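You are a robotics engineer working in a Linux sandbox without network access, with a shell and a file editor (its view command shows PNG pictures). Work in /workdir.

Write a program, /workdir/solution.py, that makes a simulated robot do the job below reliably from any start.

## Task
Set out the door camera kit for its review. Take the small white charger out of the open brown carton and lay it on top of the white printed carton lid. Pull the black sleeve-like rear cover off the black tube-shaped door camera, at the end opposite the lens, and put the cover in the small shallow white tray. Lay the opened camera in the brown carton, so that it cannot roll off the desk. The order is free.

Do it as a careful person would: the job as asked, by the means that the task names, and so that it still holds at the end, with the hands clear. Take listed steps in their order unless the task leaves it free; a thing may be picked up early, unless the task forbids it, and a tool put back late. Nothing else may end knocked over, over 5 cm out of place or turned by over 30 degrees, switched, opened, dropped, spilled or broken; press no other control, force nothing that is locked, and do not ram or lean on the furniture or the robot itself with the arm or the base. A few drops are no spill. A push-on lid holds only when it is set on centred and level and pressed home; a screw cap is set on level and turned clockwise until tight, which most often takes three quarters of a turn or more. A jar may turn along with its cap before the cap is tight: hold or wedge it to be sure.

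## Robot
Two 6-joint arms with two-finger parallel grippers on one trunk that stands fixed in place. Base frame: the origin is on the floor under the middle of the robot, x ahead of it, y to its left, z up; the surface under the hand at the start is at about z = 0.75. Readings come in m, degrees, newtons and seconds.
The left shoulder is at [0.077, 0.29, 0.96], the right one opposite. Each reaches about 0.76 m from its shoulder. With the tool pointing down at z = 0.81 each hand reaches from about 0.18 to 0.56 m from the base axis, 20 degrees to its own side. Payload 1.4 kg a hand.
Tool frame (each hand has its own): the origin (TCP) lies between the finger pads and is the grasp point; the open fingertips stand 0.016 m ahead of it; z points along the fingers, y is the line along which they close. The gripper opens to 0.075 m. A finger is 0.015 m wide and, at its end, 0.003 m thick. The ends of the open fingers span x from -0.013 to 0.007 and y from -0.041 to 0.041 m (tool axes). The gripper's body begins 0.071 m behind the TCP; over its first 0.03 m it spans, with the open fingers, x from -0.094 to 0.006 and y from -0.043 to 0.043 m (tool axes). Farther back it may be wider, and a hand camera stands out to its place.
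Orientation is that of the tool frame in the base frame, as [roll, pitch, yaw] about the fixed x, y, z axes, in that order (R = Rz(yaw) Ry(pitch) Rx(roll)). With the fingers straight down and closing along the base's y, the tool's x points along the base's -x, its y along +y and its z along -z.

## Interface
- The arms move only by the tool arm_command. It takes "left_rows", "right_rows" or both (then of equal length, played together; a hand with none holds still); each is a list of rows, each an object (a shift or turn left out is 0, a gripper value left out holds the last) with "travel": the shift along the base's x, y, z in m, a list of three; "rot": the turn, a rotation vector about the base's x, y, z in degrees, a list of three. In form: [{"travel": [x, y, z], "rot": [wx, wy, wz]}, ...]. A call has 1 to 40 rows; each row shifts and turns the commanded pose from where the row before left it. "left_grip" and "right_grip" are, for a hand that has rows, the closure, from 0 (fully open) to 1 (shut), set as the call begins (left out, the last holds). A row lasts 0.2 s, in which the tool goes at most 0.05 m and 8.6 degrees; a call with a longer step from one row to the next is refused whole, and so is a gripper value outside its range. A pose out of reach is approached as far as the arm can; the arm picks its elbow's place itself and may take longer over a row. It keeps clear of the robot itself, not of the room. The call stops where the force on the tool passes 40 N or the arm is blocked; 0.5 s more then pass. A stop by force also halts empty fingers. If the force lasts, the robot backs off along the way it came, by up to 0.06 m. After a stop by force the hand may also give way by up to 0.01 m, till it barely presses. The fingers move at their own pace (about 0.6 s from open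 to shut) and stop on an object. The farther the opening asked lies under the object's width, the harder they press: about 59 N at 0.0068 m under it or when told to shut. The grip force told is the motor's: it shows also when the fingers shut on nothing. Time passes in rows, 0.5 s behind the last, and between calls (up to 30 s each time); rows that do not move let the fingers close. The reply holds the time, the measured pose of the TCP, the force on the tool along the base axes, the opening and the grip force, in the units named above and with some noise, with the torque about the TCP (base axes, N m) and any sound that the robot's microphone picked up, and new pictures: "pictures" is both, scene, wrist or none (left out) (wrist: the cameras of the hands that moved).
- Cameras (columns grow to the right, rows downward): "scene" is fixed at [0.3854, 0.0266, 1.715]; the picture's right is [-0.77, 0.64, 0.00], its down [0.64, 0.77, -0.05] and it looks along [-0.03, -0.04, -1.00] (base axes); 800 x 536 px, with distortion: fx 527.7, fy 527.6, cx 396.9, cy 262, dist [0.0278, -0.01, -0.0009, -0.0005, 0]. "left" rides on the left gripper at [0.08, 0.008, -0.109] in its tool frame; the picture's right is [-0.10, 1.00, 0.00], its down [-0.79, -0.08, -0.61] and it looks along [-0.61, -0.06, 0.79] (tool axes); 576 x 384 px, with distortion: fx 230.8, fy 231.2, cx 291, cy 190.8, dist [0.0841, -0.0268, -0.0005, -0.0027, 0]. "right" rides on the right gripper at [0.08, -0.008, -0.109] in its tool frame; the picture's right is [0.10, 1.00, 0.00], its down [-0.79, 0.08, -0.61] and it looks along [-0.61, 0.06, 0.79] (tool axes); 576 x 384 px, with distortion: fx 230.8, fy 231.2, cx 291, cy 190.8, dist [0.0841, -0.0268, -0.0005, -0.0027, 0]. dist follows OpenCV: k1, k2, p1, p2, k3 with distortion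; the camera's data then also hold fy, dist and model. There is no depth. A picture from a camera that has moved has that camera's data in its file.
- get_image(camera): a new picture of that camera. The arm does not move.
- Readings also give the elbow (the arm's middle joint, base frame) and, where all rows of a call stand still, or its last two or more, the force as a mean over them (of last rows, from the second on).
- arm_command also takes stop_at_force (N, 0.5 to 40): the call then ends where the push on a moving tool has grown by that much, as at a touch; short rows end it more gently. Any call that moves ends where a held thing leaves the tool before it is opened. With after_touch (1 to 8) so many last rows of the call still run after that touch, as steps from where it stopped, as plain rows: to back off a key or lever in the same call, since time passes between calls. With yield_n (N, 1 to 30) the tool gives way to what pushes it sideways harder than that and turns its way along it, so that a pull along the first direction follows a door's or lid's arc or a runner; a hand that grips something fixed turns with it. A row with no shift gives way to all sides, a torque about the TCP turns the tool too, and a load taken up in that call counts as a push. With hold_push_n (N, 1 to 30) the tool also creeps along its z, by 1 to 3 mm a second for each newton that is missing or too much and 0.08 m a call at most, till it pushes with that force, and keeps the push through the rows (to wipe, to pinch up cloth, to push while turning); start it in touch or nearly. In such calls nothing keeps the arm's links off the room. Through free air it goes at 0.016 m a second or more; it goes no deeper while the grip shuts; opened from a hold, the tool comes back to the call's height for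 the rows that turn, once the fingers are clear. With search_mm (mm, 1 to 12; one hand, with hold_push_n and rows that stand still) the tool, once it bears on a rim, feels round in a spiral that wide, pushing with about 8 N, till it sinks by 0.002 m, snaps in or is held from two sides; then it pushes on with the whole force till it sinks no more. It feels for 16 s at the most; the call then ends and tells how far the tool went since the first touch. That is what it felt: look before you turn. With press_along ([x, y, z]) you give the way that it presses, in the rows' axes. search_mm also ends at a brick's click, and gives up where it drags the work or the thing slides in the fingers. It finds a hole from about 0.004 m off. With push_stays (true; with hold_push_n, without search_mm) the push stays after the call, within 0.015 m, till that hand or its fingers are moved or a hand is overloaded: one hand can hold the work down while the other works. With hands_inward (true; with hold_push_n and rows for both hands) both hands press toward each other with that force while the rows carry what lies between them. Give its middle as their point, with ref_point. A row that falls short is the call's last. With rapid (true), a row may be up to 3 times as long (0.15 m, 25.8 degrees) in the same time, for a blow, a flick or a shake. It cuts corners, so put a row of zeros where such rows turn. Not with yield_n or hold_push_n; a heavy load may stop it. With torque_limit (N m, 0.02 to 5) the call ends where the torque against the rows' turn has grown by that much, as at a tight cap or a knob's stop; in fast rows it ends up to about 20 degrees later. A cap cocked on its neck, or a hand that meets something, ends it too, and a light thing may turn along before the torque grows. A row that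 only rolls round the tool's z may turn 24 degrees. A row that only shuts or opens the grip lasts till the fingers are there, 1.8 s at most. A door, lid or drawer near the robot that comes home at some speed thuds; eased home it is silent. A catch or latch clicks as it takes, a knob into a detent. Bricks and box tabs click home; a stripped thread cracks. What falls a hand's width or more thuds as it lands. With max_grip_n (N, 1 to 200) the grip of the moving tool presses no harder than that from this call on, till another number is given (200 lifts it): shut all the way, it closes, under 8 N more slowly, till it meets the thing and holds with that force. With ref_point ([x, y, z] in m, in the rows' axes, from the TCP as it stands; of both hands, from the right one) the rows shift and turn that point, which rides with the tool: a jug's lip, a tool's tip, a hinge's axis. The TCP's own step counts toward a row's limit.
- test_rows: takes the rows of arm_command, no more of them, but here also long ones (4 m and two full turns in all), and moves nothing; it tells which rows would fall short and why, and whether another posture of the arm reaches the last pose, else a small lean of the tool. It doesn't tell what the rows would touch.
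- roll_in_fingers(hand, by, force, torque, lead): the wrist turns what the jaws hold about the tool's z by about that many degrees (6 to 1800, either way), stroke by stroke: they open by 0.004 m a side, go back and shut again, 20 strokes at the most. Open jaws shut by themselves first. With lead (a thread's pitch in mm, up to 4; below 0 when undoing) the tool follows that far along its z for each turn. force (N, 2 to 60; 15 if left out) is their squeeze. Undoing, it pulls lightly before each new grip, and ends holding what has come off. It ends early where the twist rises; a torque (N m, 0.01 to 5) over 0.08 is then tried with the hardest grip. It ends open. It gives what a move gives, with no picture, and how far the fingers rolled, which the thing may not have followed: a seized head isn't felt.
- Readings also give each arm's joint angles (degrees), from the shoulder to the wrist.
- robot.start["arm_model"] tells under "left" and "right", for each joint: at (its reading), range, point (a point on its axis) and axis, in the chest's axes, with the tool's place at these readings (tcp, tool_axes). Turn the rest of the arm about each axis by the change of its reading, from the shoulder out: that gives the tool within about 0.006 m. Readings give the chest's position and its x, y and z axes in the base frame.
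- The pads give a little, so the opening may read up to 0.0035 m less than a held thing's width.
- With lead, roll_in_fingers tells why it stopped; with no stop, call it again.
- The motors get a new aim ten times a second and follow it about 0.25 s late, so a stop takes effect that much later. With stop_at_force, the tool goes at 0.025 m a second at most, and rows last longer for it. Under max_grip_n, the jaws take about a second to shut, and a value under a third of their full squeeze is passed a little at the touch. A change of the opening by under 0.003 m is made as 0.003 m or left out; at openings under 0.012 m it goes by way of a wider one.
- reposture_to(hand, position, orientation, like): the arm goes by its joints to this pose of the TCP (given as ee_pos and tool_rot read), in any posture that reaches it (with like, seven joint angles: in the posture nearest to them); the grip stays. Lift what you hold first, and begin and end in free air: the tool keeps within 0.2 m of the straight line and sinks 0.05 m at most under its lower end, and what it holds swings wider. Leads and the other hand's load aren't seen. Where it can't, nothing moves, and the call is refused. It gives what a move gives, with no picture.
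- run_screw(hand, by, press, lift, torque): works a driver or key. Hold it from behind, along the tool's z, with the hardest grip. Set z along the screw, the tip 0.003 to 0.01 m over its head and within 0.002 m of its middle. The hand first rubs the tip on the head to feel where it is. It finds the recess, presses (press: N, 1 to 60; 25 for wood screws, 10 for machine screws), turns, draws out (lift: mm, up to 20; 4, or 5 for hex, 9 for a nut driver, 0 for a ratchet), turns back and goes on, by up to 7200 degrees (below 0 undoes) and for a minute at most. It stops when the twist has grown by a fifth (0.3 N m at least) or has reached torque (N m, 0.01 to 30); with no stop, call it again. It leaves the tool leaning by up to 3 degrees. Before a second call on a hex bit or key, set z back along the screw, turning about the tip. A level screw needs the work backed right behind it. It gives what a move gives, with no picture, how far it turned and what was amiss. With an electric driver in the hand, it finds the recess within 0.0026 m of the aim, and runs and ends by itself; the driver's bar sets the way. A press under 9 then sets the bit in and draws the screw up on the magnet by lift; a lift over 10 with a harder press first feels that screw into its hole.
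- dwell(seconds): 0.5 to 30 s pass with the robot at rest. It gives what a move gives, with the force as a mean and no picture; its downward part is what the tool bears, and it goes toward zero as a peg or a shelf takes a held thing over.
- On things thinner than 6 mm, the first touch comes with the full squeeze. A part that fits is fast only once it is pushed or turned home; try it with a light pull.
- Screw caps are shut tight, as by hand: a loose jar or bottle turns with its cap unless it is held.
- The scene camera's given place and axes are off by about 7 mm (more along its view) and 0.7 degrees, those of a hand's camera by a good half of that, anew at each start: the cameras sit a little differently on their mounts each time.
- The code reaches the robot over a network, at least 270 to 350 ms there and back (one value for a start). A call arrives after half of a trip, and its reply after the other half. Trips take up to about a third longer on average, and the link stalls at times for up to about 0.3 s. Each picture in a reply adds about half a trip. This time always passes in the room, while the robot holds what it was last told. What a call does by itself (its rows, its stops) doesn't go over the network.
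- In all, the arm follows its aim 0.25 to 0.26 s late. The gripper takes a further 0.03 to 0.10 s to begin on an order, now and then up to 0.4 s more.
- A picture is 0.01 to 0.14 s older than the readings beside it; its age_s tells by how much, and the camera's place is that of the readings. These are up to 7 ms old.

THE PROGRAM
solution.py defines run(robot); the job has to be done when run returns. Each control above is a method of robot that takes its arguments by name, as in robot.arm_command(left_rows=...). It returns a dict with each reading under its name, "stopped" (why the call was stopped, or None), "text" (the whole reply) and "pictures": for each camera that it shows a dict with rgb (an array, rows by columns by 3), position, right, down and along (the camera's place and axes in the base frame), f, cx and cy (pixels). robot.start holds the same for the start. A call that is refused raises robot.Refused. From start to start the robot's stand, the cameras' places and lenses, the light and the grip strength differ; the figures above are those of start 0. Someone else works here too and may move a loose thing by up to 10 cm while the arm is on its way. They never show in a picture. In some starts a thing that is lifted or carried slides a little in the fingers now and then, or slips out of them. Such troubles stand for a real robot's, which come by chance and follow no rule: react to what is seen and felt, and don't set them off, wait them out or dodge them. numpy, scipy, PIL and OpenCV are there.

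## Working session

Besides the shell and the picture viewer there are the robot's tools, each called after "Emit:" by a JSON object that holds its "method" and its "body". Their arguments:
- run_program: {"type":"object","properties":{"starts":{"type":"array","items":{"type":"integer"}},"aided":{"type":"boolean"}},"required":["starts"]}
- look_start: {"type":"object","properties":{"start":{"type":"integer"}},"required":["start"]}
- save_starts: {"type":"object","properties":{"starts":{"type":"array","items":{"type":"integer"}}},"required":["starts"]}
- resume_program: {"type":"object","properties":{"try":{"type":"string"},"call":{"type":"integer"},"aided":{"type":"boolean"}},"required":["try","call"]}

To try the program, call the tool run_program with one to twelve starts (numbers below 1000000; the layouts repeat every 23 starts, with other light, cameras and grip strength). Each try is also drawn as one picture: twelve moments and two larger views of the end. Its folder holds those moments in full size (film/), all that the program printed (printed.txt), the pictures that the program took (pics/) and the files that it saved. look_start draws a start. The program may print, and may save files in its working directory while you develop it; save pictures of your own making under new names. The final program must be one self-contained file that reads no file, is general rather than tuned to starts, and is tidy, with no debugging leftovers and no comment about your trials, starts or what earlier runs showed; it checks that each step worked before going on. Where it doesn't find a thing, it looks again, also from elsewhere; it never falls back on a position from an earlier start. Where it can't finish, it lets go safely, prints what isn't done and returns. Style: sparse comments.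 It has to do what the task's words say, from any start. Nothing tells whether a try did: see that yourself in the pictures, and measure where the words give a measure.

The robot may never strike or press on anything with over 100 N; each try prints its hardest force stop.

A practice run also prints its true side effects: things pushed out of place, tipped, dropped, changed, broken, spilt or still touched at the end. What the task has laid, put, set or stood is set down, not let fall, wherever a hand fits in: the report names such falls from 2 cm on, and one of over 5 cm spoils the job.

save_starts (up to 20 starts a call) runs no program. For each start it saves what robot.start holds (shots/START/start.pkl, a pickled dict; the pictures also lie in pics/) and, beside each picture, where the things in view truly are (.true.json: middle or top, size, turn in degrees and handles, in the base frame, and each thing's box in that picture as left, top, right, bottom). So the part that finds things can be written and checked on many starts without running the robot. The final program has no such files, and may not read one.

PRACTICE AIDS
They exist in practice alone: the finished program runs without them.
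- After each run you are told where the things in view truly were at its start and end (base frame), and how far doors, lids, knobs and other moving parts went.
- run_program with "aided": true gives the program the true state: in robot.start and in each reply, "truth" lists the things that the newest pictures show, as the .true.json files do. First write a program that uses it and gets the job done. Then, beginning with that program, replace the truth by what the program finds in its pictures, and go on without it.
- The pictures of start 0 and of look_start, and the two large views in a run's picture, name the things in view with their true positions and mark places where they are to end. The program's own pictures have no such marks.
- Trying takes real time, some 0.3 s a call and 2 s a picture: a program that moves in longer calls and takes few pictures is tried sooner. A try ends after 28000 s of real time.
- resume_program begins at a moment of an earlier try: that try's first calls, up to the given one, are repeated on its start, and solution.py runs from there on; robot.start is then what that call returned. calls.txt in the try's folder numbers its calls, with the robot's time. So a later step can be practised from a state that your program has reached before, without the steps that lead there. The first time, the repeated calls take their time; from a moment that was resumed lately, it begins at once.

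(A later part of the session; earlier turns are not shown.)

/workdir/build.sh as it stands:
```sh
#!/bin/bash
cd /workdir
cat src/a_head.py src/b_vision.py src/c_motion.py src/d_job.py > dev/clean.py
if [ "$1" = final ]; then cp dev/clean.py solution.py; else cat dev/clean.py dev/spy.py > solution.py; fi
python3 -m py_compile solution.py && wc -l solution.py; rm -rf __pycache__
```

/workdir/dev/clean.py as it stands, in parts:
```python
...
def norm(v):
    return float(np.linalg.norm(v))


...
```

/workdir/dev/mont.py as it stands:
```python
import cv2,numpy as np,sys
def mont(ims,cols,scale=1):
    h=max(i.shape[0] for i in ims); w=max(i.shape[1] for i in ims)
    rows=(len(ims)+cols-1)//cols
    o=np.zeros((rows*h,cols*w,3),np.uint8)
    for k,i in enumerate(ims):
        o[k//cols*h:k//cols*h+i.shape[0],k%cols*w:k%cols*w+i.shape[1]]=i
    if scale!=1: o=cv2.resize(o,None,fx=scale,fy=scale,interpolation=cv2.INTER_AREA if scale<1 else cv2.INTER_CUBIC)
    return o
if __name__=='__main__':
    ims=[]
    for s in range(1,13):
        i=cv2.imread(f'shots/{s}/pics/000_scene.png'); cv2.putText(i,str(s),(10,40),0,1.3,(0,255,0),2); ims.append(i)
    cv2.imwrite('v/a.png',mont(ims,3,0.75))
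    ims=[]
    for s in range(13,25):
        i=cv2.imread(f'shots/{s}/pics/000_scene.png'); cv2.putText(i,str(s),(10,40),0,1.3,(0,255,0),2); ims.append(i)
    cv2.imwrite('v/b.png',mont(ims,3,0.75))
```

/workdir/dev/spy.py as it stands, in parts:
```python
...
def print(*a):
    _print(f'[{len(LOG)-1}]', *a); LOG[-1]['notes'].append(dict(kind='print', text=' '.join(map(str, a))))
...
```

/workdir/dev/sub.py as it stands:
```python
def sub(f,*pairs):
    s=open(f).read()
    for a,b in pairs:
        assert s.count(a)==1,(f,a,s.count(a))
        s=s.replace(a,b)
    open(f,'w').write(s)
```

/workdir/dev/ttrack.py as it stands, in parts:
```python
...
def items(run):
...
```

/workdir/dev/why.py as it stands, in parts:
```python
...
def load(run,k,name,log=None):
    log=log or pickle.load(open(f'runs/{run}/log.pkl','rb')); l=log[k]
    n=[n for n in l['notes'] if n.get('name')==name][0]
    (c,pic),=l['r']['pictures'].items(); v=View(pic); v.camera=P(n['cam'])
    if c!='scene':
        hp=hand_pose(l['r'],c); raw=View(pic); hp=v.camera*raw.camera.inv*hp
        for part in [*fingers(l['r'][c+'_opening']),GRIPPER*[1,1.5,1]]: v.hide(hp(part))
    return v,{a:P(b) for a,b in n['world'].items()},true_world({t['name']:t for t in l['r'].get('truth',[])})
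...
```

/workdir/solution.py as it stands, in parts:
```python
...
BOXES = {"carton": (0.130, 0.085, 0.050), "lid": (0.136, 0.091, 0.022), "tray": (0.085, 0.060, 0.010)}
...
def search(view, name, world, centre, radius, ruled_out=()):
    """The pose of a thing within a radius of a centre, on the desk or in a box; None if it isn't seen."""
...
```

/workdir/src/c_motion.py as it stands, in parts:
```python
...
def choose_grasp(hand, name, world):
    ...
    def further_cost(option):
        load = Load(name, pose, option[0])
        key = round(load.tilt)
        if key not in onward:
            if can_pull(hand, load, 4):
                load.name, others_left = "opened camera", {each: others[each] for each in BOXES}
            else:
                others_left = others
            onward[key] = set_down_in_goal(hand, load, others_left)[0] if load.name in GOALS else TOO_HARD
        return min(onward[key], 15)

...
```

View /workdir/v/a.png

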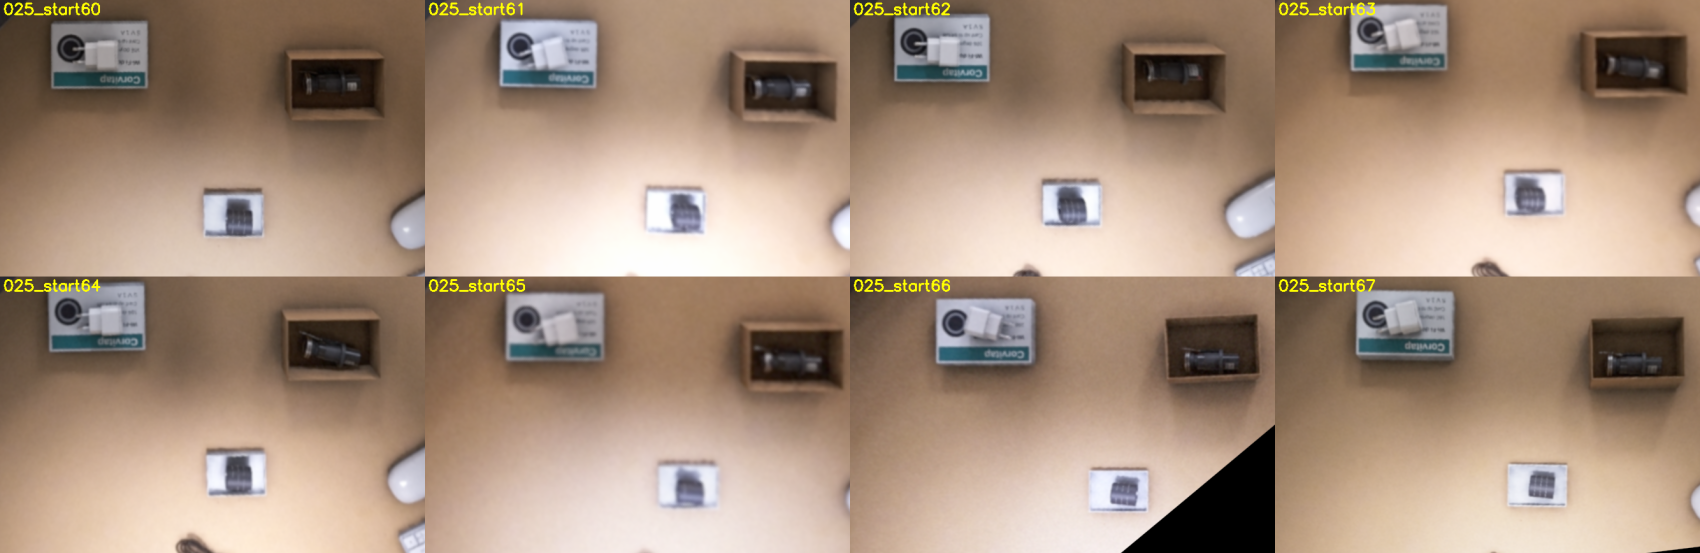

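```bash
cd /workdir && cat > dev/when.py <<'E'
import pickle,sys,numpy as np
for run in sys.argv[1:]:
    log=pickle.load(open(f'runs/{run[:3]}_start{run[4:]}/log.pkl','rb')); last={}
    for k,l in enumerate(log):
        for t in l['r'].get('truth',[]):
            if t['name'] in('camera carton','carton lid','parts tray'):
                p=np.array(t['middle'])
                if t['name'] in last and np.linalg.norm(p-last[t['name']][1])>0.0025: print(run,t['name'],last[t['name']][0],'->',k,l['tag'],np.round((p-last[t['name']][1])*1000))
                last[t['name']]=(k,p)
E
python3 dev/when.py 025_66 025_63 025_67; python3 dev/lv.py 025_start62 34 48 2>&1 | cut -c1-220
```

```text
34 pick:camera/follow/view  |camera 0.71 d[ 5 -1 1] h-2  
39 pull_cover/take_cover/travel  !!Looking again: the camera slipped out. stopped in row 7 (left hand): the held thing left the tool; the commanded pose is now the measured one 
41 survey/view  |carton 0.76 d[-8 -5 -1] h-0 |lid 0.89 d[-5 -1 -1] h-0 |tray 0.91 [ 0.576 -0.064  0.75 ] |charge 0.00 |onlid 1.00 d[-2 -6 -1] h-178 |camera 0.78 [ 0.5   -0.003  0.767]  
43 pick:camera/plan_grasp/confirm/inspect:camera/view  |camera 0.87 d[ 7 -1 -4] h-1  
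46 pick:camera/follow/view  |camera 0.78 d[ 5 -2 1] h-1  Traceback (most recent call last):
  File "/workdir/dev/when.py", line 7, in <module>
    p=np.array(t['middle'])
               ~^^^^^^^^^^
KeyError: 'middle'
```

```bash
cd /workdir && grep -n "def true_world" -A14 dev/vis.py; python3 - <<'E'
import pickle
log=pickle.load(open('runs/025_start66/log.pkl','rb'))
print([t for t in log[0]['r']['truth'] if 'carton' in t['name']])
E
```

```text
19:def true_world(T):
20-    w={}
21-    for n,k in (('carton','camera carton'),('lid','carton lid'),('tray','parts tray')):
22-        if k in T: w[n]=Pose(T[k]['centre'][:2]+[DESK],turn(T[k]['yaw']+180))
23-    if 'door camera' in T and 'fisheye lens' in T:
24-        c=np.array(T['door camera']['centre']); d=c-np.array(T['fisheye lens']['centre'])
25-        w['camera']=w['opened camera']=Pose(c,turn(heading_of(d),0,-math.degrees(math.asin(d[2]/norm(d)))))
26-    if 'usb charger' in T:
27-        t=T['usb charger']; w['charger']=Pose(t['centre'],turn(t['yaw']+90,0,90-t['tilt']))
28-    if 'rear cover' in T:
29-        t=T['rear cover']; w['cover']=Pose(t['centre'],turn(t['yaw']+90,0,90-t['tilt']))
30-    return w
[{'name': 'carton lid', 'centre': [0.325, 0.0, 0.761], 'size': [0.136, 0.091, 0.022], 'yaw': -135.0, 'tilt': 0, 'foot_top_z': [0.75, 0.772]}, {'name': 'camera carton', 'centre': [0.586, 0.206, 0.775], 'size': [0.13, 0.085, 0.05], 'yaw': -135.0, 'tilt': 0, 'foot_top_z': [0.75, 0.8]}]
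```

```bash
cd /workdir && sed -i "s/t\['middle'\]/t['centre']/" dev/when.py && python3 dev/when.py 025_66 025_63 025_67 $(ls runs | grep -E '^02[34]_' | sed 's/start//')
```

```text
025_66 camera carton 12 -> 13 put_down:charger/line_up/confirm/inspect:lid/travel [-6.  3.  0.]
025_66 camera carton 59 -> 60 put_down:opened camera/inspect:opened camera/travel [-3.  1.  0.]
025_66 parts tray 70 -> 71 put_down:cover/lay/settle [3. 1. 0.]
025_63 camera carton 12 -> 13 put_down:charger/line_up/confirm/inspect:lid/travel [-2.  2.  0.]
025_63 parts tray 73 -> 74 put_down:cover/lay/settle [4. 1. 0.]
025_67 camera carton 58 -> 59 put_down:opened camera/lay/release [ 2. -3.  0.]
025_67 parts tray 72 -> 73 put_down:cover/lay/settle [4. 2. 0.]
025_67 parts tray 73 -> 74 put_down:cover/lay/release [-1.  3.  0.]
025_67 parts tray 74 -> 75 put_down:cover/inspect:cover/travel [-4. -2.  0.]
023_42 camera carton 12 -> 13 put_down:charger/line_up/confirm/inspect:lid/travel [-3.  2.  0.]
023_47 camera carton 16 -> 17 put_down:charger/line_up/confirm/inspect:lid/travel [-3.  1.  0.]
023_47 parts tray 92 -> 93 put_down:cover/lay/settle [3. 1. 0.]
023_47 parts tray 112 -> 113 pick:cover/grip [10. -9.  0.]
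023_47 parts tray 113 -> 114 put_down:cover/line_up/confirm/inspect:tray/travel [-10.  -3.   0.]
023_48 carton lid 21 -> 22 put_down:charger/lay/settle [ 0. -3.  0.]
023_48 parts tray 73 -> 74 put_down:cover/lay/settle [3. 1. 0.]
023_48 parts tray 74 -> 75 put_down:cover/lay/release [-1. -4.  0.]
023_49 parts tray 72 -> 73 put_down:cover/lay/settle [4. 1. 0.]
023_49 parts tray 73 -> 74 put_down:cover/lay/release [ 2. -5.  0.]
023_50 parts tray 74 -> 75 put_down:cover/lay/settle [2. 2. 0.]
023_51 parts tray 73 -> 74 put_down:cover/lay/settle [3. 1. 0.]
023_52 parts tray 74 -> 75 put_down:cover/lay/settle [5. 2. 0.]
023_53 camera carton 9 -> 10 pick:charger/sink/settle [-6.  5.  0.]
023_53 camera carton 19 -> 20 pick:charger/sink/settle [-7.  8.  0.]
023_53 camera carton 94 -> 95 put_down:opened camera/line_up/confirm/inspect:carton/travel [5. 1. 0.]
023_53 parts tray 117 -> 118 put_down:cover/lay/release [-2. -3.  0.]
024_47 parts tray 76 -> 77 put_down:cover/lay/settle [4. 2. 0.]
024_53 parts tray 73 -> 74 put_down:cover/lay/settle [3. 1. 0.]
024_54 parts tray 75 -> 76 put_down:cover/lay/settle [3. 1. 0.]
024_54 parts tray 76 -> 77 put_down:cover/lay/release [-3.  0.  0.]
024_56 camera carton 82 -> 83 put_down:opened camera/lay/release [-1.  3.  0.]
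024_56 parts tray 95 -> 96 put_down:cover/lay/settle [4. 2. 0.]
024_56 parts tray 96 -> 97 put_down:cover/lay/release [-5.  1.  0.]
024_57 parts tray 73 -> 74 put_down:cover/lay/settle [4. 1. 0.]
024_57 parts tray 75 -> 76 put_down:cover/inspect:cover/travel [-3.  2.  0.]
024_58 camera carton 61 -> 62 put_down:opened camera/lay/release [ 1. -5.  0.]
024_58 parts tray 74 -> 75 put_down:cover/lay/settle [3. 2. 0.]
024_59 carton lid 21 -> 22 put_down:charger/lay/settle [ 1. -3.  0.]
```

```bash
cd /workdir && ./build.sh final && (python3 -m pyflakes solution.py 2>&1 | head; python3 - <<'E'
import ast,collections,re
src=open('solution.py').read(); t=ast.parse(src)
names=collections.Counter(re.findall(r'[A-Za-z_]\w*',src))
print('once:',[n.name for n in ast.walk(t) if isinstance(n,(ast.FunctionDef,ast.ClassDef)) and names[n.name]<2])
for f in ast.walk(t):
    if isinstance(f,ast.FunctionDef):
        st={n.id for n in ast.walk(f) if isinstance(n,ast.Name) and isinstance(n.ctx,ast.Store)}|{a.arg for a in f.args.args}
        ld={n.id for n in ast.walk(f) if isinstance(n,ast.Name) and isinstance(n.ctx,ast.Load)}
        if st-ld-{'_','self'}: print(f.name,st-ld-{'_','self'})
top={n.id for s in t.body if isinstance(s,ast.Assign) for x in s.targets for n in ast.walk(x) if isinstance(n,ast.Name)}
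print([n for n in top if names[n]<2])
print(max(map(len,src.split('\n'))), sum(len(l)>120 for l in src.split('\n')))
print([l for l in src.split('\n') if re.search(r'truth|pickle|open\(|start \d|trial',l)])
E
)
```

```text
1216 solution.py
python3.13: No module named pyflakes
once: ['run', '__call__', '__mul__', '__add__', '__sub__']
rear_end {'spacing'}
model {'spacing'}
[]
132 19
[]
```

```bash
cd /workdir && python3 - <<'E'
import sys; sys.path.insert(0,'dev')
from sub import sub
sub('src/c_motion.py',("""{each: others[each] for each in BOXES}""","""{each: at for each, at in others.items() if each in BOXES}"""))
E
./build.sh final && grep -n "others_left" solution.py && tail -12 solution.py
```

```text
1216 solution.py
785:                load.name, others_left = "opened camera", {each: at for each, at in others.items() if each in BOXES}
787:                others_left = others
788:            onward[key] = set_down_in_goal(hand, load, others_left)[0] if load.name in GOALS else TOO_HARD
            print("Not done:", f"the {name} is not in or on the {GOALS[name]}." if name in GOALS else "the camera is not opened.")


def run(robot):
    job = Job(robot)
    for _ in range(60):
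        try:
            if not job.step():
                break
        except Retry as trouble:
            print(f"Looking again: {trouble}.")
    job.finish()
```

Emit:
{"method": "run_program", "body": {"starts": [1068,2069,3070,4071,5072,6073,7074,8075,9076,10077,11078,12079]}}

```text
start 1068: the program ran to its end; ended at 183 s after 79 calls; force stops 0; side effects: none; picture: runs/026_start1068/film.png
truly, at the start (base frame, m): usb charger middle [0.539, 0.182, 0.779], turned -135.0 degrees; carton lid middle [0.29, -0.035, 0.761], turned -135.0 degrees; door camera middle [0.467, 0.052, 0.767], turned 131.0 degrees; camera carton middle [0.551, 0.171, 0.775], turned -135.0 degrees; fisheye lens middle [0.437, 0.023, 0.765], turned -19.0 degrees; focus ring middle [0.444, 0.03, 0.765], turned to 60.0 degrees (shut 0.0, open 120.0); camera antenna middle [0.441, 0.045, 0.757], turned to 0.9 degrees (shut 0.0, open 90.0); rear cover middle [0.485, 0.069, 0.769], turned 131.0 degrees; parts tray middle [0.587, -0.064, 0.755], turned -135.0 degrees
truly, at the end (base frame, m): usb charger middle [0.288, -0.034, 0.783], turned 151.0 degrees; carton lid middle [0.291, -0.037, 0.761], turned -135.0 degrees; door camera middle [0.565, 0.176, 0.769], turned 139.0 degrees; camera carton middle [0.551, 0.171, 0.775], turned -135.0 degrees; power bank button middle [0.277, -0.467, 0.773], slid to -0.0 (shut 0.0, open 0.002); power bank middle [0.294, -0.443, 0.761], turned -65.0 degrees; mains switch middle [0.301, -0.66, 0.795], turned to -11.0 degrees (shut -11.0, open 11.0); pen middle [0.141, -0.693, 0.755], turned -115.0 degrees; stubby screwdriver middle [0.191, -0.785, 0.766], turned -25.0 degrees; back leaf middle [0.568, -0.519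, 0.81], turned to 28.0 degrees (shut 0.0, open 28.0); caution sign middle [0.569, -0.489, 0.81], turned 179.0 degrees; usb stick middle [0.283, -0.849, 0.754], turned -105.0 degrees
truly, parts that move: focus ring turns from 0 (shut) to 120 (open) degrees: 60 at the start, 59.4 to 60 on the way, 59.4 at the end; camera antenna turns from 0 (shut) to 90 (open) degrees: 0.9 at the start, 0.3 to 0.9 on the way, 0.9 at the end; power bank button slides from 0 (shut) to 2 (open) mm: -0 at the start, -0 to -0 on the way, -0 at the end; back leaf turns from 0 (shut) to 28 (open) degrees: 28 at the start, 28 to 28 on the way, 28 at the end; mains switch turns from -11 (shut) to 11 (open) degrees: -11 at the start, -11 to -11 on the way, -11 at the end; left mouse button turns from 0 (shut) to 2 (open) degrees: -0 at the start, -0 to -0 on the way, -0 at the end; scroll wheel turns from 0 (shut) to 360 (open) degrees: -0 at the start, -0 to -0 on the way, -0 at the end; right mouse button turns from 0 (shut) to 2 (open) degrees: -0 at the start, -0 to -0 on the way, -0 at the end

start 2069: the program ran to its end; ended at 376 s after 144 calls; force stops 0; side effects: carton was pushed out of place; picture: runs/026_start2069/film.png
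truly, at the start (base frame, m): usb charger middle [0.575, 0.217, 0.779], turned -135.0 degrees; carton lid middle [0.325, 0.0, 0.761], turned -135.0 degrees; door camera middle [0.503, 0.088, 0.767], turned 131.0 degrees; camera carton middle [0.586, 0.206, 0.775], turned -135.0 degrees; fisheye lens middle [0.472, 0.059, 0.765], turned -19.0 degrees; camera antenna middle [0.477, 0.08, 0.757], turned to 0.9 degrees (shut 0.0, open 90.0); rear cover middle [0.52, 0.105, 0.769], turned 131.0 degrees; parts tray middle [0.622, -0.028, 0.755], turned -135.0 degrees; power bank middle [0.329, -0.408, 0.761], turned -65.0 degrees
truly, at the end (base frame, m): usb charger middle [0.35, 0.033, 0.783], turned 133.0 degrees; carton lid middle [0.324, 0.002, 0.761], turned -135.0 degrees; door camera middle [0.407, -0.054, 0.779], turned -143.0 degrees; camera carton middle [0.382, -0.062, 0.789], turned 135.0 degrees; power bank button middle [0.312, -0.431, 0.773], slid to -0.0 (shut 0.0, open 0.002); mains switch middle [0.337, -0.625, 0.795], turned to -11.0 degrees (shut -11.0, open 11.0); power bank middle [0.329, -0.408, 0.761], turned -65.0 degrees; pen middle [0.177, -0.658, 0.755], turned -115.0 degrees; stubby screwdriver middle [0.226, -0.749, 0.766], turned -25.0 degrees; usb stick middle [0.318, -0.813, 0.754], turned -105.0 degrees; back leaf middle [0.604, -0.484, 0.81], turned to 28.0 degrees (shut 0.0, open 28.0); caution sign middle [0.604, -0.454, 0.81], turned 179.0 degrees
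truly, parts that move: camera antenna turns from 0 (shut) to 90 (open) degrees: 0.9 at the start, 0.6 to 1.6 on the way, 0.9 at the end; power bank button slides from 0 (shut) to 2 (open) mm: -0 at the start, -0 to -0 on the way, -0 at the end; mains switch turns from -11 (shut) to 11 (open) degrees: -11 at the start, -11 to -11 on the way, -11 at the end; back leaf turns from 0 (shut) to 28 (open) degrees: 28 at the start, 28 to 28 on the way, 28 at the end; left arrow key slides from 0 (shut) to 2 (open) mm: -0 at the start, -0 to -0 on the way, -0 at the end; right arrow key slides from 0 (shut) to 2 (open) mm: -0 at the start, -0 to -0 on the way, -0 at the end; focus ring turns from 0 (shut) to 120 (open) degrees: 60 at the start, 60 to 60.2 on the way, 60.2 at the end; left mouse button turns from 0 (shut) to 2 (open) degrees: -0 at the start, -0 to -0 on the way, -0 at the end
Looking again: the charger slipped out.
Looking again: the charger does not lie under the hand as expected.
Looking again: the charger does not lie under the hand as expected.
Looking again: the camera slipped out.
Looking again: the hands cannot get at the charger.

start 3070: the program ran to its end; ended at 182 s after 78 calls; force stops 0; side effects: none; picture: runs/026_start3070/film.png
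truly, at the start (base frame, m): usb charger middle [0.575, 0.217, 0.779], turned -135.0 degrees; carton lid middle [0.325, 0.0, 0.761], turned -135.0 degrees; door camera middle [0.503, 0.088, 0.767], turned 131.0 degrees; camera carton middle [0.586, 0.206, 0.775], turned -135.0 degrees; fisheye lens middle [0.472, 0.059, 0.765], turned -19.0 degrees; focus ring middle [0.479, 0.066, 0.765], turned to 60.0 degrees (shut 0.0, open 120.0); camera antenna middle [0.477, 0.08, 0.757], turned to 0.9 degrees (shut 0.0, open 90.0); rear cover middle [0.52, 0.105, 0.769], turned 131.0 degrees; power bank middle [0.329, -0.408, 0.761], turned -65.0 degrees; parts tray middle [0.622, -0.028, 0.755], turned -135.0 degrees
truly, at the end (base frame, m): usb charger middle [0.323, -0.012, 0.783], turned 148.0 degrees; carton lid middle [0.325, 0.0, 0.761], turned -135.0 degrees; door camera middle [0.599, 0.21, 0.769], turned 133.0 degrees; camera carton middle [0.586, 0.207, 0.775], turned -135.0 degrees; power bank button middle [0.312, -0.431, 0.773], slid to -0.0 (shut 0.0, open 0.002); mains switch middle [0.337, -0.625, 0.795], turned to -11.0 degrees (shut -11.0, open 11.0); power bank middle [0.329, -0.408, 0.761], turned -65.0 degrees; pen middle [0.177, -0.658, 0.755], turned -115.0 degrees; stubby screwdriver middle [0.226, -0.749, 0.766], turned -25.0 degrees; usb stick middle [0.318, -0.813, 0.754], turned -105.0 degrees; back leaf middle [0.604, -0.484, 0.81], turned to 28.0 degrees (shut 0.0, open 28.0); caution sign middle [0.604, -0.454, 0.81], turned 179.0 degrees
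truly, parts that move: focus ring turns from 0 (shut) to 120 (open) degrees: 60 at the start, 59.6 to 60 on the way, 59.6 at the end; camera antenna turns from 0 (shut) to 90 (open) degrees: 0.9 at the start, 0.3 to 0.9 on the way, 0.9 at the end; back leaf turns from 0 (shut) to 28 (open) degrees: 28 at the start, 28 to 28 on the way, 28 at the end; left mouse button turns from 0 (shut) to 2 (open) degrees: -0 at the start, -0 to -0 on the way, -0 at the end; scroll wheel turns from 0 (shut) to 360 (open) degrees: -0 at the start, -0 to -0 on the way, -0 at the end; right mouse button turns from 0 (shut) to 2 (open) degrees: -0 at the start, -0 to -0 on the way, -0 at the end; down arrow key slides from 0 (shut) to 2 (open) mm: -0 at the start, -0 to -0 on the way, -0 at the end; left arrow key slides from 0 (shut) to 2 (open) mm: -0 at the start, -0 to -0 on the way, -0 at the end

start 4071: the program ran to its end; ended at 178 s after 77 calls; force stops 0; side effects: none; picture: runs/026_start4071/film.png
truly, at the start (base frame, m): usb charger middle [0.539, 0.111, 0.779], turned -135.0 degrees; carton lid middle [0.29, -0.106, 0.761], turned -135.0 degrees; door camera middle [0.467, -0.018, 0.767], turned 131.0 degrees; camera carton middle [0.551, 0.1, 0.775], turned -135.0 degrees; fisheye lens middle [0.437, -0.047, 0.765], turned -19.0 degrees; focus ring middle [0.444, -0.04, 0.765], turned to 60.0 degrees (shut 0.0, open 120.0); camera antenna middle [0.441, -0.026, 0.757], turned to 0.9 degrees (shut 0.0, open 90.0); rear cover middle [0.485, -0.001, 0.769], turned 131.0 degrees; parts tray middle [0.587, -0.134, 0.755], turned -135.0 degrees; usb cable middle [0.651, -0.251, 0.755]; power bank middle [0.294, -0.514, 0.761], turned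 -65.0 degrees
truly, at the end (base frame, m): usb charger middle [0.282, -0.116, 0.783], turned 137.0 degrees; carton lid middle [0.29, -0.107, 0.761], turned -135.0 degrees; door camera middle [0.561, 0.109, 0.769], turned 130.0 degrees; camera carton middle [0.549, 0.102, 0.775], turned -134.0 degrees; power bank button middle [0.277, -0.537, 0.773], slid to -0.0 (shut 0.0, open 0.002); power bank middle [0.294, -0.514, 0.761], turned -65.0 degrees; mains switch middle [0.301, -0.731, 0.795], turned to -11.0 degrees (shut -11.0, open 11.0); pen middle [0.142, -0.764, 0.755], turned -115.0 degrees; caution sign middle [0.569, -0.56, 0.81], turned 179.0 degrees; back leaf middle [0.568, -0.59, 0.81], turned to 28.0 degrees (shut 0.0, open 28.0); stubby screwdriver middle [0.191, -0.856, 0.766], turned -25.0 degrees
truly, parts that move: focus ring turns from 0 (shut) to 120 (open) degrees: 60 at the start, 58.9 to 60 on the way, 58.9 at the end; camera antenna turns from 0 (shut) to 90 (open) degrees: 0.9 at the start, 0.2 to 0.9 on the way, 0.9 at the end; mains switch turns from -11 (shut) to 11 (open) degrees: -11 at the start, -11 to -11 on the way, -11 at the end; back leaf turns from 0 (shut) to 28 (open) degrees: 28 at the start, 28 to 28 on the way, 28 at the end; left mouse button turns from 0 (shut) to 2 (open) degrees: -0 at the start, -0 to -0 on the way, -0 at the end; right mouse button turns from 0 (shut) to 2 (open) degrees: -0 at the start, -0 to -0 on the way, -0 at the end; down arrow key slides from 0 (shut) to 2 (open) mm: -0 at the start, -0 to -0 on the way, -0 at the end; left arrow key slides from 0 (shut) to 2 (open) mm: -0 at the start, -0 to -0 on the way, -0 at the end

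start 5072: the program ran to its end; ended at 189 s after 81 calls; force stops 0; side effects: none; picture: runs/026_start5072/film.png
truly, at the start (base frame, m): usb charger middle [0.539, 0.182, 0.779], turned -135.0 degrees; carton lid middle [0.29, -0.035, 0.761], turned -135.0 degrees; door camera middle [0.467, 0.052, 0.767], turned 131.0 degrees; camera carton middle [0.551, 0.171, 0.775], turned -135.0 degrees; fisheye lens middle [0.437, 0.023, 0.765], turned -19.0 degrees; rear cover middle [0.485, 0.069, 0.769], turned 131.0 degrees; focus ring middle [0.444, 0.03, 0.765], turned to 60.0 degrees (shut 0.0, open 120.0); camera antenna middle [0.441, 0.045, 0.757], turned to 0.9 degrees (shut 0.0, open 90.0); parts tray middle [0.587, -0.064, 0.755], turned -135.0 degrees
truly, at the end (base frame, m): usb charger middle [0.283, -0.042, 0.783], turned 135.0 degrees; carton lid middle [0.291, -0.038, 0.761], turned -135.0 degrees; door camera middle [0.567, 0.169, 0.769], turned 136.0 degrees; camera carton middle [0.55, 0.168, 0.775], turned -134.0 degrees; power bank button middle [0.277, -0.467, 0.773], slid to -0.0 (shut 0.0, open 0.002); power bank middle [0.294, -0.443, 0.761], turned -65.0 degrees; mains switch middle [0.301, -0.66, 0.795], turned to -11.0 degrees (shut -11.0, open 11.0); pen middle [0.141, -0.693, 0.755], turned -115.0 degrees; stubby screwdriver middle [0.191, -0.785, 0.766], turned -25.0 degrees; back leaf middle [0.568, -0.519, 0.81], turned to 28.0 degrees (shut 0.0, open 28.0); caution sign middle [0.569, -0.489, 0.81], turned 179.0 degrees; usb stick middle [0.283, -0.849, 0.754], turned -105.0 degrees
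truly, parts that move: focus ring turns from 0 (shut) to 120 (open) degrees: 60 at the start, 59.5 to 60 on the way, 59.5 at the end; camera antenna turns from 0 (shut) to 90 (open) degrees: 0.9 at the start, 0.5 to 0.9 on the way, 0.9 at the end; power bank button slides from 0 (shut) to 2 (open) mm: -0 at the start, -0 to -0 on the way, -0 at the end; mains switch turns from -11 (shut) to 11 (open) degrees: -11 at the start, -11 to -11 on the way, -11 at the end; back leaf turns from 0 (shut) to 28 (open) degrees: 28 at the start, 28 to 28 on the way, 28 at the end; left mouse button turns from 0 (shut) to 2 (open) degrees: -0 at the start, -0 to -0 on the way, -0 at the end; scroll wheel turns from 0 (shut) to 360 (open) degrees: -0 at the start, -0 to -0 on the way, -0 at the end; right mouse button turns from 0 (shut) to 2 (open) degrees: -0 at the start, -0 to -0 on the way, -0 at the end

start 6073: the program ran to its end; ended at 176 s after 79 calls; force stops 0; side effects: carton was pushed out of place; picture: runs/026_start6073/film.png
truly, at the start (base frame, m): usb charger middle [0.539, 0.182, 0.779], turned -135.0 degrees; carton lid middle [0.29, -0.035, 0.761], turned -135.0 degrees; door camera middle [0.467, 0.052, 0.767], turned 131.0 degrees; camera carton middle [0.551, 0.171, 0.775], turned -135.0 degrees; fisheye lens middle [0.437, 0.023, 0.765], turned -19.0 degrees; rear cover middle [0.485, 0.069, 0.769], turned 131.0 degrees; focus ring middle [0.444, 0.03, 0.765], turned to 60.0 degrees (shut 0.0, open 120.0); camera antenna middle [0.441, 0.045, 0.757], turned to 0.9 degrees (shut 0.0, open 90.0); parts tray middle [0.587, -0.064, 0.755], turned -135.0 degrees; power bank middle [0.294, -0.443, 0.761], turned -65.0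 degrees; power bank button middle [0.277, -0.466, 0.773], slid to -0.0 (shut 0.0, open 0.002)
truly, at the end (base frame, m): usb charger middle [0.285, -0.057, 0.783], turned 163.0 degrees; carton lid middle [0.288, -0.034, 0.761], turned -135.0 degrees; door camera middle [0.463, 0.149, 0.768], turned -11.0 degrees; camera carton middle [0.468, 0.156, 0.775], turned -99.0 degrees; power bank button middle [0.277, -0.466, 0.773], slid to -0.0 (shut 0.0, open 0.002); power bank middle [0.294, -0.443, 0.761], turned -65.0 degrees; mains switch middle [0.301, -0.66, 0.795], turned to -11.0 degrees (shut -11.0, open 11.0); pen middle [0.142, -0.693, 0.755], turned -115.0 degrees; stubby screwdriver middle [0.191, -0.785, 0.766], turned -25.0 degrees; back leaf middle [0.568, -0.519, 0.81], turned to 28.0 degrees (shut 0.0, open 28.0); caution sign middle [0.569, -0.489, 0.81], turned 179.0 degrees; usb stick middle [0.283, -0.848, 0.754], turned -105.0 degrees; fisheye lens middle [0.47, 0.191, 0.766], turned -78.0 degrees; focus ring middle [0.468, 0.181, 0.767], turned to 59.9 degrees (shut 0.0, open 120.0)
truly, parts that move: focus ring turns from 0 (shut) to 120 (open) degrees: 60 at the start, 59.9 to 60 on the way, 59.9 at the end; camera antenna turns from 0 (shut) to 90 (open) degrees: 0.9 at the start, 0.9 to 1.1 on the way, 0.9 at the end; power bank button slides from 0 (shut) to 2 (open) mm: -0 at the start, -0 to -0 on the way, -0 at the end; mains switch turns from -11 (shut) to 11 (open) degrees: -11 at the start, -11 to -11 on the way, -11 at the end; back leaf turns from 0 (shut) to 28 (open) degrees: 28 at the start, 28 to 28 on the way, 28 at the end; left mouse button turns from 0 (shut) to 2 (open) degrees: -0 at the start, -0 to -0 on the way,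 -0 at the end; scroll wheel turns from 0 (shut) to 360 (open) degrees: -0 at the start, -0 to -0 on the way, -0 at the end; right mouse button turns from 0 (shut) to 2 (open) degrees: -0 at the start, -0 to -0 on the way, -0 at the end

start 7074: the program ran to its end; ended at 186 s after 77 calls; force stops 0; side effects: none; picture: runs/026_start7074/film.png
truly, at the start (base frame, m): usb charger middle [0.575, 0.217, 0.779], turned -135.0 degrees; carton lid middle [0.325, 0.0, 0.761], turned -135.0 degrees; door camera middle [0.503, 0.088, 0.767], turned 131.0 degrees; camera carton middle [0.586, 0.206, 0.775], turned -135.0 degrees; camera antenna middle [0.477, 0.08, 0.757], turned to 0.9 degrees (shut 0.0, open 90.0); focus ring middle [0.48, 0.066, 0.765], turned to 60.0 degrees (shut 0.0, open 120.0); fisheye lens middle [0.472, 0.059, 0.765], turned -19.0 degrees; rear cover middle [0.521, 0.105, 0.769], turned 131.0 degrees; power bank middle [0.329, -0.408, 0.761], turned -65.0 degrees; power bank button middle [0.312, -0.431, 0.773], slid to -0.0 (shut 0.0, open 0.002); parts tray middle [0.622, -0.028, 0.755], turned -135.0 degrees
truly, at the end (base frame, m): usb charger middle [0.323, -0.003, 0.783], turned 151.0 degrees; carton lid middle [0.324, -0.001, 0.761], turned -135.0 degrees; door camera middle [0.597, 0.21, 0.769], turned 134.0 degrees; camera carton middle [0.583, 0.208, 0.775], turned -135.0 degrees; power bank button middle [0.312, -0.431, 0.773], slid to -0.0 (shut 0.0, open 0.002); mains switch middle [0.336, -0.625, 0.795], turned to -11.0 degrees (shut -11.0, open 11.0); power bank middle [0.329, -0.408, 0.761], turned -65.0 degrees; pen middle [0.177, -0.658, 0.755], turned -115.0 degrees; stubby screwdriver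 middle [0.226, -0.75, 0.766], turned -25.0 degrees; usb stick middle [0.318, -0.813, 0.754], turned -105.0 degrees; back leaf middle [0.604, -0.484, 0.81], turned to 28.0 degrees (shut 0.0, open 28.0); caution sign middle [0.604, -0.454, 0.81], turned 179.0 degrees
truly, parts that move: camera antenna turns from 0 (shut) to 90 (open) degrees: 0.9 at the start, 0.7 to 0.9 on the way, 0.9 at the end; focus ring turns from 0 (shut) to 120 (open) degrees: 60 at the start, 59.6 to 60 on the way, 59.6 at the end; power bank button slides from 0 (shut) to 2 (open) mm: -0 at the start, -0 to -0 on the way, -0 at the end; mains switch turns from -11 (shut) to 11 (open) degrees: -11 at the start, -11 to -11 on the way, -11 at the end; back leaf turns from 0 (shut) to 28 (open) degrees: 28 at the start, 28 to 28 on the way, 28 at the end; left mouse button turns from 0 (shut) to 2 (open) degrees: -0 at the start, -0 to -0 on the way, -0 at the end; right shift key slides from 0 (shut) to 2 (open) mm: -0 at the start, -0 to -0 on the way, -0 at the end; scroll wheel turns from 0 (shut) to 360 (open) degrees: -0 at the start, -0 to -0 on the way, -0 at the end

start 8075: the program ran to its end; ended at 182 s after 78 calls; force stops 0; side effects: none; picture: runs/026_start8075/film.png
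truly, at the start (base frame, m): usb charger middle [0.575, 0.217, 0.779], turned -135.0 degrees; carton lid middle [0.325, 0.0, 0.761], turned -135.0 degrees; door camera middle [0.503, 0.088, 0.767], turned 131.0 degrees; camera carton middle [0.586, 0.206, 0.775], turned -135.0 degrees; fisheye lens middle [0.472, 0.059, 0.765], turned -19.0 degrees; focus ring middle [0.479, 0.066, 0.765], turned to 60.0 degrees (shut 0.0, open 120.0); camera antenna middle [0.477, 0.08, 0.757], turned to 0.9 degrees (shut 0.0, open 90.0); rear cover middle [0.52, 0.105, 0.769], turned 131.0 degrees; parts tray middle [0.622, -0.028, 0.755], turned -135.0 degrees; power bank middle [0.329, -0.408, 0.761], turned -65.0 degrees
truly, at the end (base frame, m): usb charger middle [0.318, -0.008, 0.783], turned 151.0 degrees; carton lid middle [0.325, 0.0, 0.761], turned -135.0 degrees; door camera middle [0.598, 0.208, 0.769], turned 130.0 degrees; camera carton middle [0.586, 0.206, 0.775], turned -135.0 degrees; power bank button middle [0.312, -0.431, 0.773], slid to -0.0 (shut 0.0, open 0.002); mains switch middle [0.337, -0.625, 0.795], turned to -11.0 degrees (shut -11.0, open 11.0); power bank middle [0.329, -0.408, 0.761], turned -65.0 degrees; pen middle [0.177, -0.658, 0.755], turned -115.0 degrees; stubby screwdriver middle [0.226, -0.749, 0.766], turned -25.0 degrees; usb stick middle [0.318, -0.813, 0.754], turned -105.0 degrees; back leaf middle [0.604, -0.484, 0.81], turned to 28.0 degrees (shut 0.0, open 28.0); caution sign middle [0.604, -0.454, 0.81], turned 179.0 degrees
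truly, parts that move: focus ring turns from 0 (shut) to 120 (open) degrees: 60 at the start, 59.9 to 60 on the way, 59.9 at the end; camera antenna turns from 0 (shut) to 90 (open) degrees: 0.9 at the start, 0.6 to 0.9 on the way, 0.9 at the end; back leaf turns from 0 (shut) to 28 (open) degrees: 28 at the start, 28 to 28 on the way, 28 at the end; power bank button slides from 0 (shut) to 2 (open) mm: -0 at the start, -0 to -0 on the way, -0 at the end; left mouse button turns from 0 (shut) to 2 (open) degrees: -0 at the start, -0 to -0 on the way, -0 at the end; scroll wheel turns from 0 (shut) to 360 (open) degrees: -0 at the start, -0 to -0 on the way, -0 at the end; right mouse button turns from 0 (shut) to 2 (open) degrees: -0 at the start, -0 to -0 on the way, -0 at the end; mains switch turns from -11 (shut) to 11 (open) degrees: -11 at the start, -11 to -11 on the way, -11 at the end

start 9076: the program ran to its end; ended at 187 s after 78 calls; force stops 0; side effects: none; picture: runs/026_start9076/film.png
truly, at the start (base frame, m): usb charger middle [0.539, 0.182, 0.779], turned -135.0 degrees; carton lid middle [0.29, -0.035, 0.761], turned -135.0 degrees; door camera middle [0.467, 0.052, 0.767], turned 131.0 degrees; camera carton middle [0.551, 0.171, 0.775], turned -135.0 degrees; fisheye lens middle [0.437, 0.023, 0.765], turned -19.0 degrees; focus ring middle [0.444, 0.03, 0.765], turned to 60.0 degrees (shut 0.0, open 120.0); camera antenna middle [0.441, 0.045, 0.757], turned to 0.9 degrees (shut 0.0, open 90.0); rear cover middle [0.485, 0.069, 0.769], turned 131.0 degrees; parts tray middle [0.587, -0.064, 0.755], turned -135.0 degrees; power bank middle [0.294, -0.443, 0.761], turned -65.0 degrees
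truly, at the end (base frame, m): usb charger middle [0.28, -0.036, 0.783], turned 136.0 degrees; carton lid middle [0.29, -0.036, 0.761], turned -135.0 degrees; door camera middle [0.56, 0.177, 0.769], turned 133.0 degrees; camera carton middle [0.55, 0.172, 0.775], turned -135.0 degrees; power bank button middle [0.277, -0.467, 0.773], slid to -0.0 (shut 0.0, open 0.002); power bank middle [0.294, -0.443, 0.761], turned -65.0 degrees; mains switch middle [0.301, -0.66, 0.795], turned to -11.0 degrees (shut -11.0, open 11.0); pen middle [0.141, -0.693, 0.755], turned -115.0 degrees; stubby screwdriver middle [0.191, -0.785, 0.766], turned -25.0 degrees; caution sign middle [0.569, -0.489, 0.81], turned 179.0 degrees; back leaf middle [0.568, -0.519, 0.81], turned to 28.0 degrees (shut 0.0, open 28.0); usb stick middle [0.283, -0.849, 0.754], turned -105.0 degrees
truly, parts that move: focus ring turns from 0 (shut) to 120 (open) degrees: 60 at the start, 58.1 to 60 on the way, 58.1 at the end; camera antenna turns from 0 (shut) to 90 (open) degrees: 0.9 at the start, 0.2 to 0.9 on the way, 0.9 at the end; power bank button slides from 0 (shut) to 2 (open) mm: -0 at the start, -0 to -0 on the way, -0 at the end; back leaf turns from 0 (shut) to 28 (open) degrees: 28 at the start, 28 to 28 on the way, 28 at the end; left mouse button turns from 0 (shut) to 2 (open) degrees: -0 at the start, -0 to -0 on the way, -0 at the end; scroll wheel turns from 0 (shut) to 360 (open) degrees: -0 at the start, -0 to -0 on the way, -0 at the end; right mouse button turns from 0 (shut) to 2 (open) degrees: -0 at the start, -0 to -0 on the way, -0 at the end; down arrow key slides from 0 (shut) to 2 (open) mm: -0 at the start, -0 to -0 on the way, -0 at the end

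start 10077: the program ran to its end; ended at 186 s after 80 calls; force stops 0; side effects: none; picture: runs/026_start10077/film.png
truly, at the start (base frame, m): usb charger middle [0.539, 0.111, 0.779], turned -135.0 degrees; carton lid middle [0.29, -0.106, 0.761], turned -135.0 degrees; door camera middle [0.467, -0.018, 0.767], turned 131.0 degrees; camera carton middle [0.551, 0.1, 0.775], turned -135.0 degrees; fisheye lens middle [0.437, -0.047, 0.765], turned -19.0 degrees; focus ring middle [0.444, -0.04, 0.765], turned to 60.0 degrees (shut 0.0, open 120.0); camera antenna middle [0.441, -0.026, 0.757], turned to 0.9 degrees (shut 0.0, open 90.0); rear cover middle [0.485, -0.001, 0.769], turned 131.0 degrees; parts tray middle [0.587, -0.134, 0.755], turned -135.0 degrees; usb cable middle [0.651, -0.251, 0.755]; big usb plug middle [0.686, -0.237, 0.754], turned -64.0 degrees
truly, at the end (base frame, m): usb charger middle [0.289, -0.114, 0.783], turned 132.0 degrees; carton lid middle [0.291, -0.109, 0.761], turned -135.0 degrees; door camera middle [0.574, 0.088, 0.769], turned 132.0 degrees; camera carton middle [0.551, 0.099, 0.775], turned -134.0 degrees; power bank button middle [0.277, -0.537, 0.773], slid to -0.0 (shut 0.0, open 0.002); power bank middle [0.294, -0.514, 0.761], turned -65.0 degrees; mains switch middle [0.301, -0.731, 0.795], turned to -11.0 degrees (shut -11.0, open 11.0); caution sign middle [0.569, -0.56, 0.81], turned 179.0 degrees; pen middle [0.142, -0.764, 0.755], turned -115.0 degrees; back leaf middle [0.568, -0.59, 0.81], turned to 28.0 degrees (shut 0.0, open 28.0); stubby screwdriver middle [0.191, -0.856, 0.766], turned -25.0 degrees
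truly, parts that move: focus ring turns from 0 (shut) to 120 (open) degrees: 60 at the start, 58.8 to 60 on the way, 58.9 at the end; camera antenna turns from 0 (shut) to 90 (open) degrees: 0.9 at the start, 0.2 to 1.2 on the way, 0.9 at the end; mains switch turns from -11 (shut) to 11 (open) degrees: -11 at the start, -11 to -11 on the way, -11 at the end; back leaf turns from 0 (shut) to 28 (open) degrees: 28 at the start, 28 to 28 on the way, 28 at the end; left mouse button turns from 0 (shut) to 2 (open) degrees: -0 at the start, -0 to -0 on the way, -0 at the end; right mouse button turns from 0 (shut) to 2 (open) degrees: -0 at the start, -0 to -0 on the way, -0 at the end; down arrow key slides from 0 (shut) to 2 (open) mm: -0 at the start, -0 to -0 on the way, -0 at the end; left arrow key slides from 0 (shut) to 2 (open) mm: -0 at the start, -0 to -0 on the way, -0 at the end

start 11078: the program ran to its end; ended at 189 s after 79 calls; force stops 0; side effects: none; picture: runs/026_start11078/film.png
truly, at the start (base frame, m): usb charger middle [0.575, 0.217, 0.779], turned -135.0 degrees; carton lid middle [0.325, 0.0, 0.761], turned -135.0 degrees; door camera middle [0.503, 0.088, 0.767], turned 131.0 degrees; camera carton middle [0.586, 0.206, 0.775], turned -135.0 degrees; fisheye lens middle [0.472, 0.059, 0.765], turned -19.0 degrees; focus ring middle [0.479, 0.066, 0.765], turned to 60.0 degrees (shut 0.0, open 120.0); camera antenna middle [0.477, 0.08, 0.757], turned to 0.9 degrees (shut 0.0, open 90.0); rear cover middle [0.52, 0.105, 0.769], turned 131.0 degrees; parts tray middle [0.622, -0.028, 0.755], turned -135.0 degrees; power bank middle [0.329, -0.408, 0.761], turned -65.0 degrees
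truly, at the end (base frame, m): usb charger middle [0.318, -0.008, 0.783], turned 153.0 degrees; carton lid middle [0.325, -0.002, 0.761], turned -135.0 degrees; door camera middle [0.594, 0.208, 0.769], turned 135.0 degrees; camera carton middle [0.585, 0.207, 0.775], turned -134.0 degrees; power bank button middle [0.312, -0.431, 0.773], slid to -0.0 (shut 0.0, open 0.002); mains switch middle [0.337, -0.625, 0.795], turned to -11.0 degrees (shut -11.0, open 11.0); power bank middle [0.329, -0.408, 0.761], turned -65.0 degrees; pen middle [0.177, -0.658, 0.755], turned -115.0 degrees; stubby screwdriver middle [0.226, -0.749, 0.766], turned -25.0 degrees; usb stick middle [0.318, -0.813, 0.754], turned -105.0 degrees; back leaf middle [0.604, -0.484, 0.81], turned to 28.0 degrees (shut 0.0, open 28.0); caution sign middle [0.604, -0.454, 0.81], turned 179.0 degrees
truly, parts that move: focus ring turns from 0 (shut) to 120 (open) degrees: 60 at the start, 58.9 to 60.1 on the way, 58.9 at the end; camera antenna turns from 0 (shut) to 90 (open) degrees: 0.9 at the start, 0.3 to 0.9 on the way, 0.9 at the end; power bank button slides from 0 (shut) to 2 (open) mm: -0 at the start, -0 to -0 on the way, -0 at the end; back leaf turns from 0 (shut) to 28 (open) degrees: 28 at the start, 28 to 28 on the way, 28 at the end; left mouse button turns from 0 (shut) to 2 (open) degrees: -0 at the start, -0 to -0 on the way, -0 at the end; scroll wheel turns from 0 (shut) to 360 (open) degrees: -0 at the start, -0 to -0 on the way, -0 at the end; right mouse button turns from 0 (shut) to 2 (open) degrees: -0 at the start, -0 to -0 on the way, -0 at the end; down arrow key slides from 0 (shut) to 2 (open) mm: -0 at the start, -0 to -0 on the way, -0 at the end

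start 12079: the program ran to its end; ended at 217 s after 95 calls; force stops 0; side effects: none; picture: runs/026_start12079/film.png
truly, at the start (base frame, m): usb charger middle [0.539, 0.182, 0.779], turned -135.0 degrees; carton lid middle [0.29, -0.035, 0.761], turned -135.0 degrees; door camera middle [0.467, 0.052, 0.767], turned 131.0 degrees; camera carton middle [0.551, 0.171, 0.775], turned -135.0 degrees; fisheye lens middle [0.437, 0.023, 0.765], turned -19.0 degrees; focus ring middle [0.444, 0.03, 0.765], turned to 60.0 degrees (shut 0.0, open 120.0); camera antenna middle [0.441, 0.045, 0.757], turned to 0.9 degrees (shut 0.0, open 90.0); rear cover middle [0.485, 0.069, 0.769], turned 131.0 degrees; parts tray middle [0.587, -0.064, 0.755], turned -135.0 degrees; power bank middle [0.294, -0.443, 0.761], turned -65.0 degrees; usb cable middle [0.651, -0.18, 0.755]; power bank button middle [0.277, -0.467, 0.773], slid to -0.0 (shut 0.0, open 0.002); twist tie middle [0.659, -0.181, 0.756]; big usb plug middle [0.686, -0.167, 0.754], turned -64.0 degrees
truly, at the end (base frame, m): usb charger middle [0.29, -0.037, 0.783], turned 135.0 degrees; carton lid middle [0.29, -0.036, 0.761], turned -135.0 degrees; door camera middle [0.56, 0.176, 0.769], turned 131.0 degrees; camera carton middle [0.55, 0.171, 0.775], turned -135.0 degrees; power bank button middle [0.277, -0.467, 0.773], slid to -0.0 (shut 0.0, open 0.002); power bank middle [0.294, -0.443, 0.761], turned -65.0 degrees; mains switch middle [0.301, -0.66, 0.795], turned to -11.0 degrees (shut -11.0, open 11.0); pen middle [0.141, -0.693, 0.755], turned -115.0 degrees; stubby screwdriver middle [0.191, -0.785, 0.766], turned -25.0 degrees; back leaf middle [0.568, -0.519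, 0.81], turned to 28.0 degrees (shut 0.0, open 28.0); caution sign middle [0.569, -0.489, 0.81], turned 179.0 degrees; usb stick middle [0.283, -0.849, 0.754], turned -105.0 degrees
truly, parts that move: focus ring turns from 0 (shut) to 120 (open) degrees: 60 at the start, 58.2 to 60 on the way, 58.2 at the end; camera antenna turns from 0 (shut) to 90 (open) degrees: 0.9 at the start, 0.2 to 0.9 on the way, 0.9 at the end; power bank button slides from 0 (shut) to 2 (open) mm: -0 at the start, -0 to -0 on the way, -0 at the end; mains switch turns from -11 (shut) to 11 (open) degrees: -11 at the start, -11 to -11 on the way, -11 at the end; back leaf turns from 0 (shut) to 28 (open) degrees: 28 at the start, 28 to 28 on the way, 28 at the end; left mouse button turns from 0 (shut) to 2 (open) degrees: -0 at the start, -0 to -0 on the way, -0 at the end; scroll wheel turns from 0 (shut) to 360 (open) degrees: -0 at the start, -0 to -0 on the way, -0 at the end; right mouse button turns from 0 (shut) to 2 (open) degrees: -0 at the start, -0 to -0 on the way, -0 at the end
Looking again: the fingers shut to 31 mm, which is not the camera.
```

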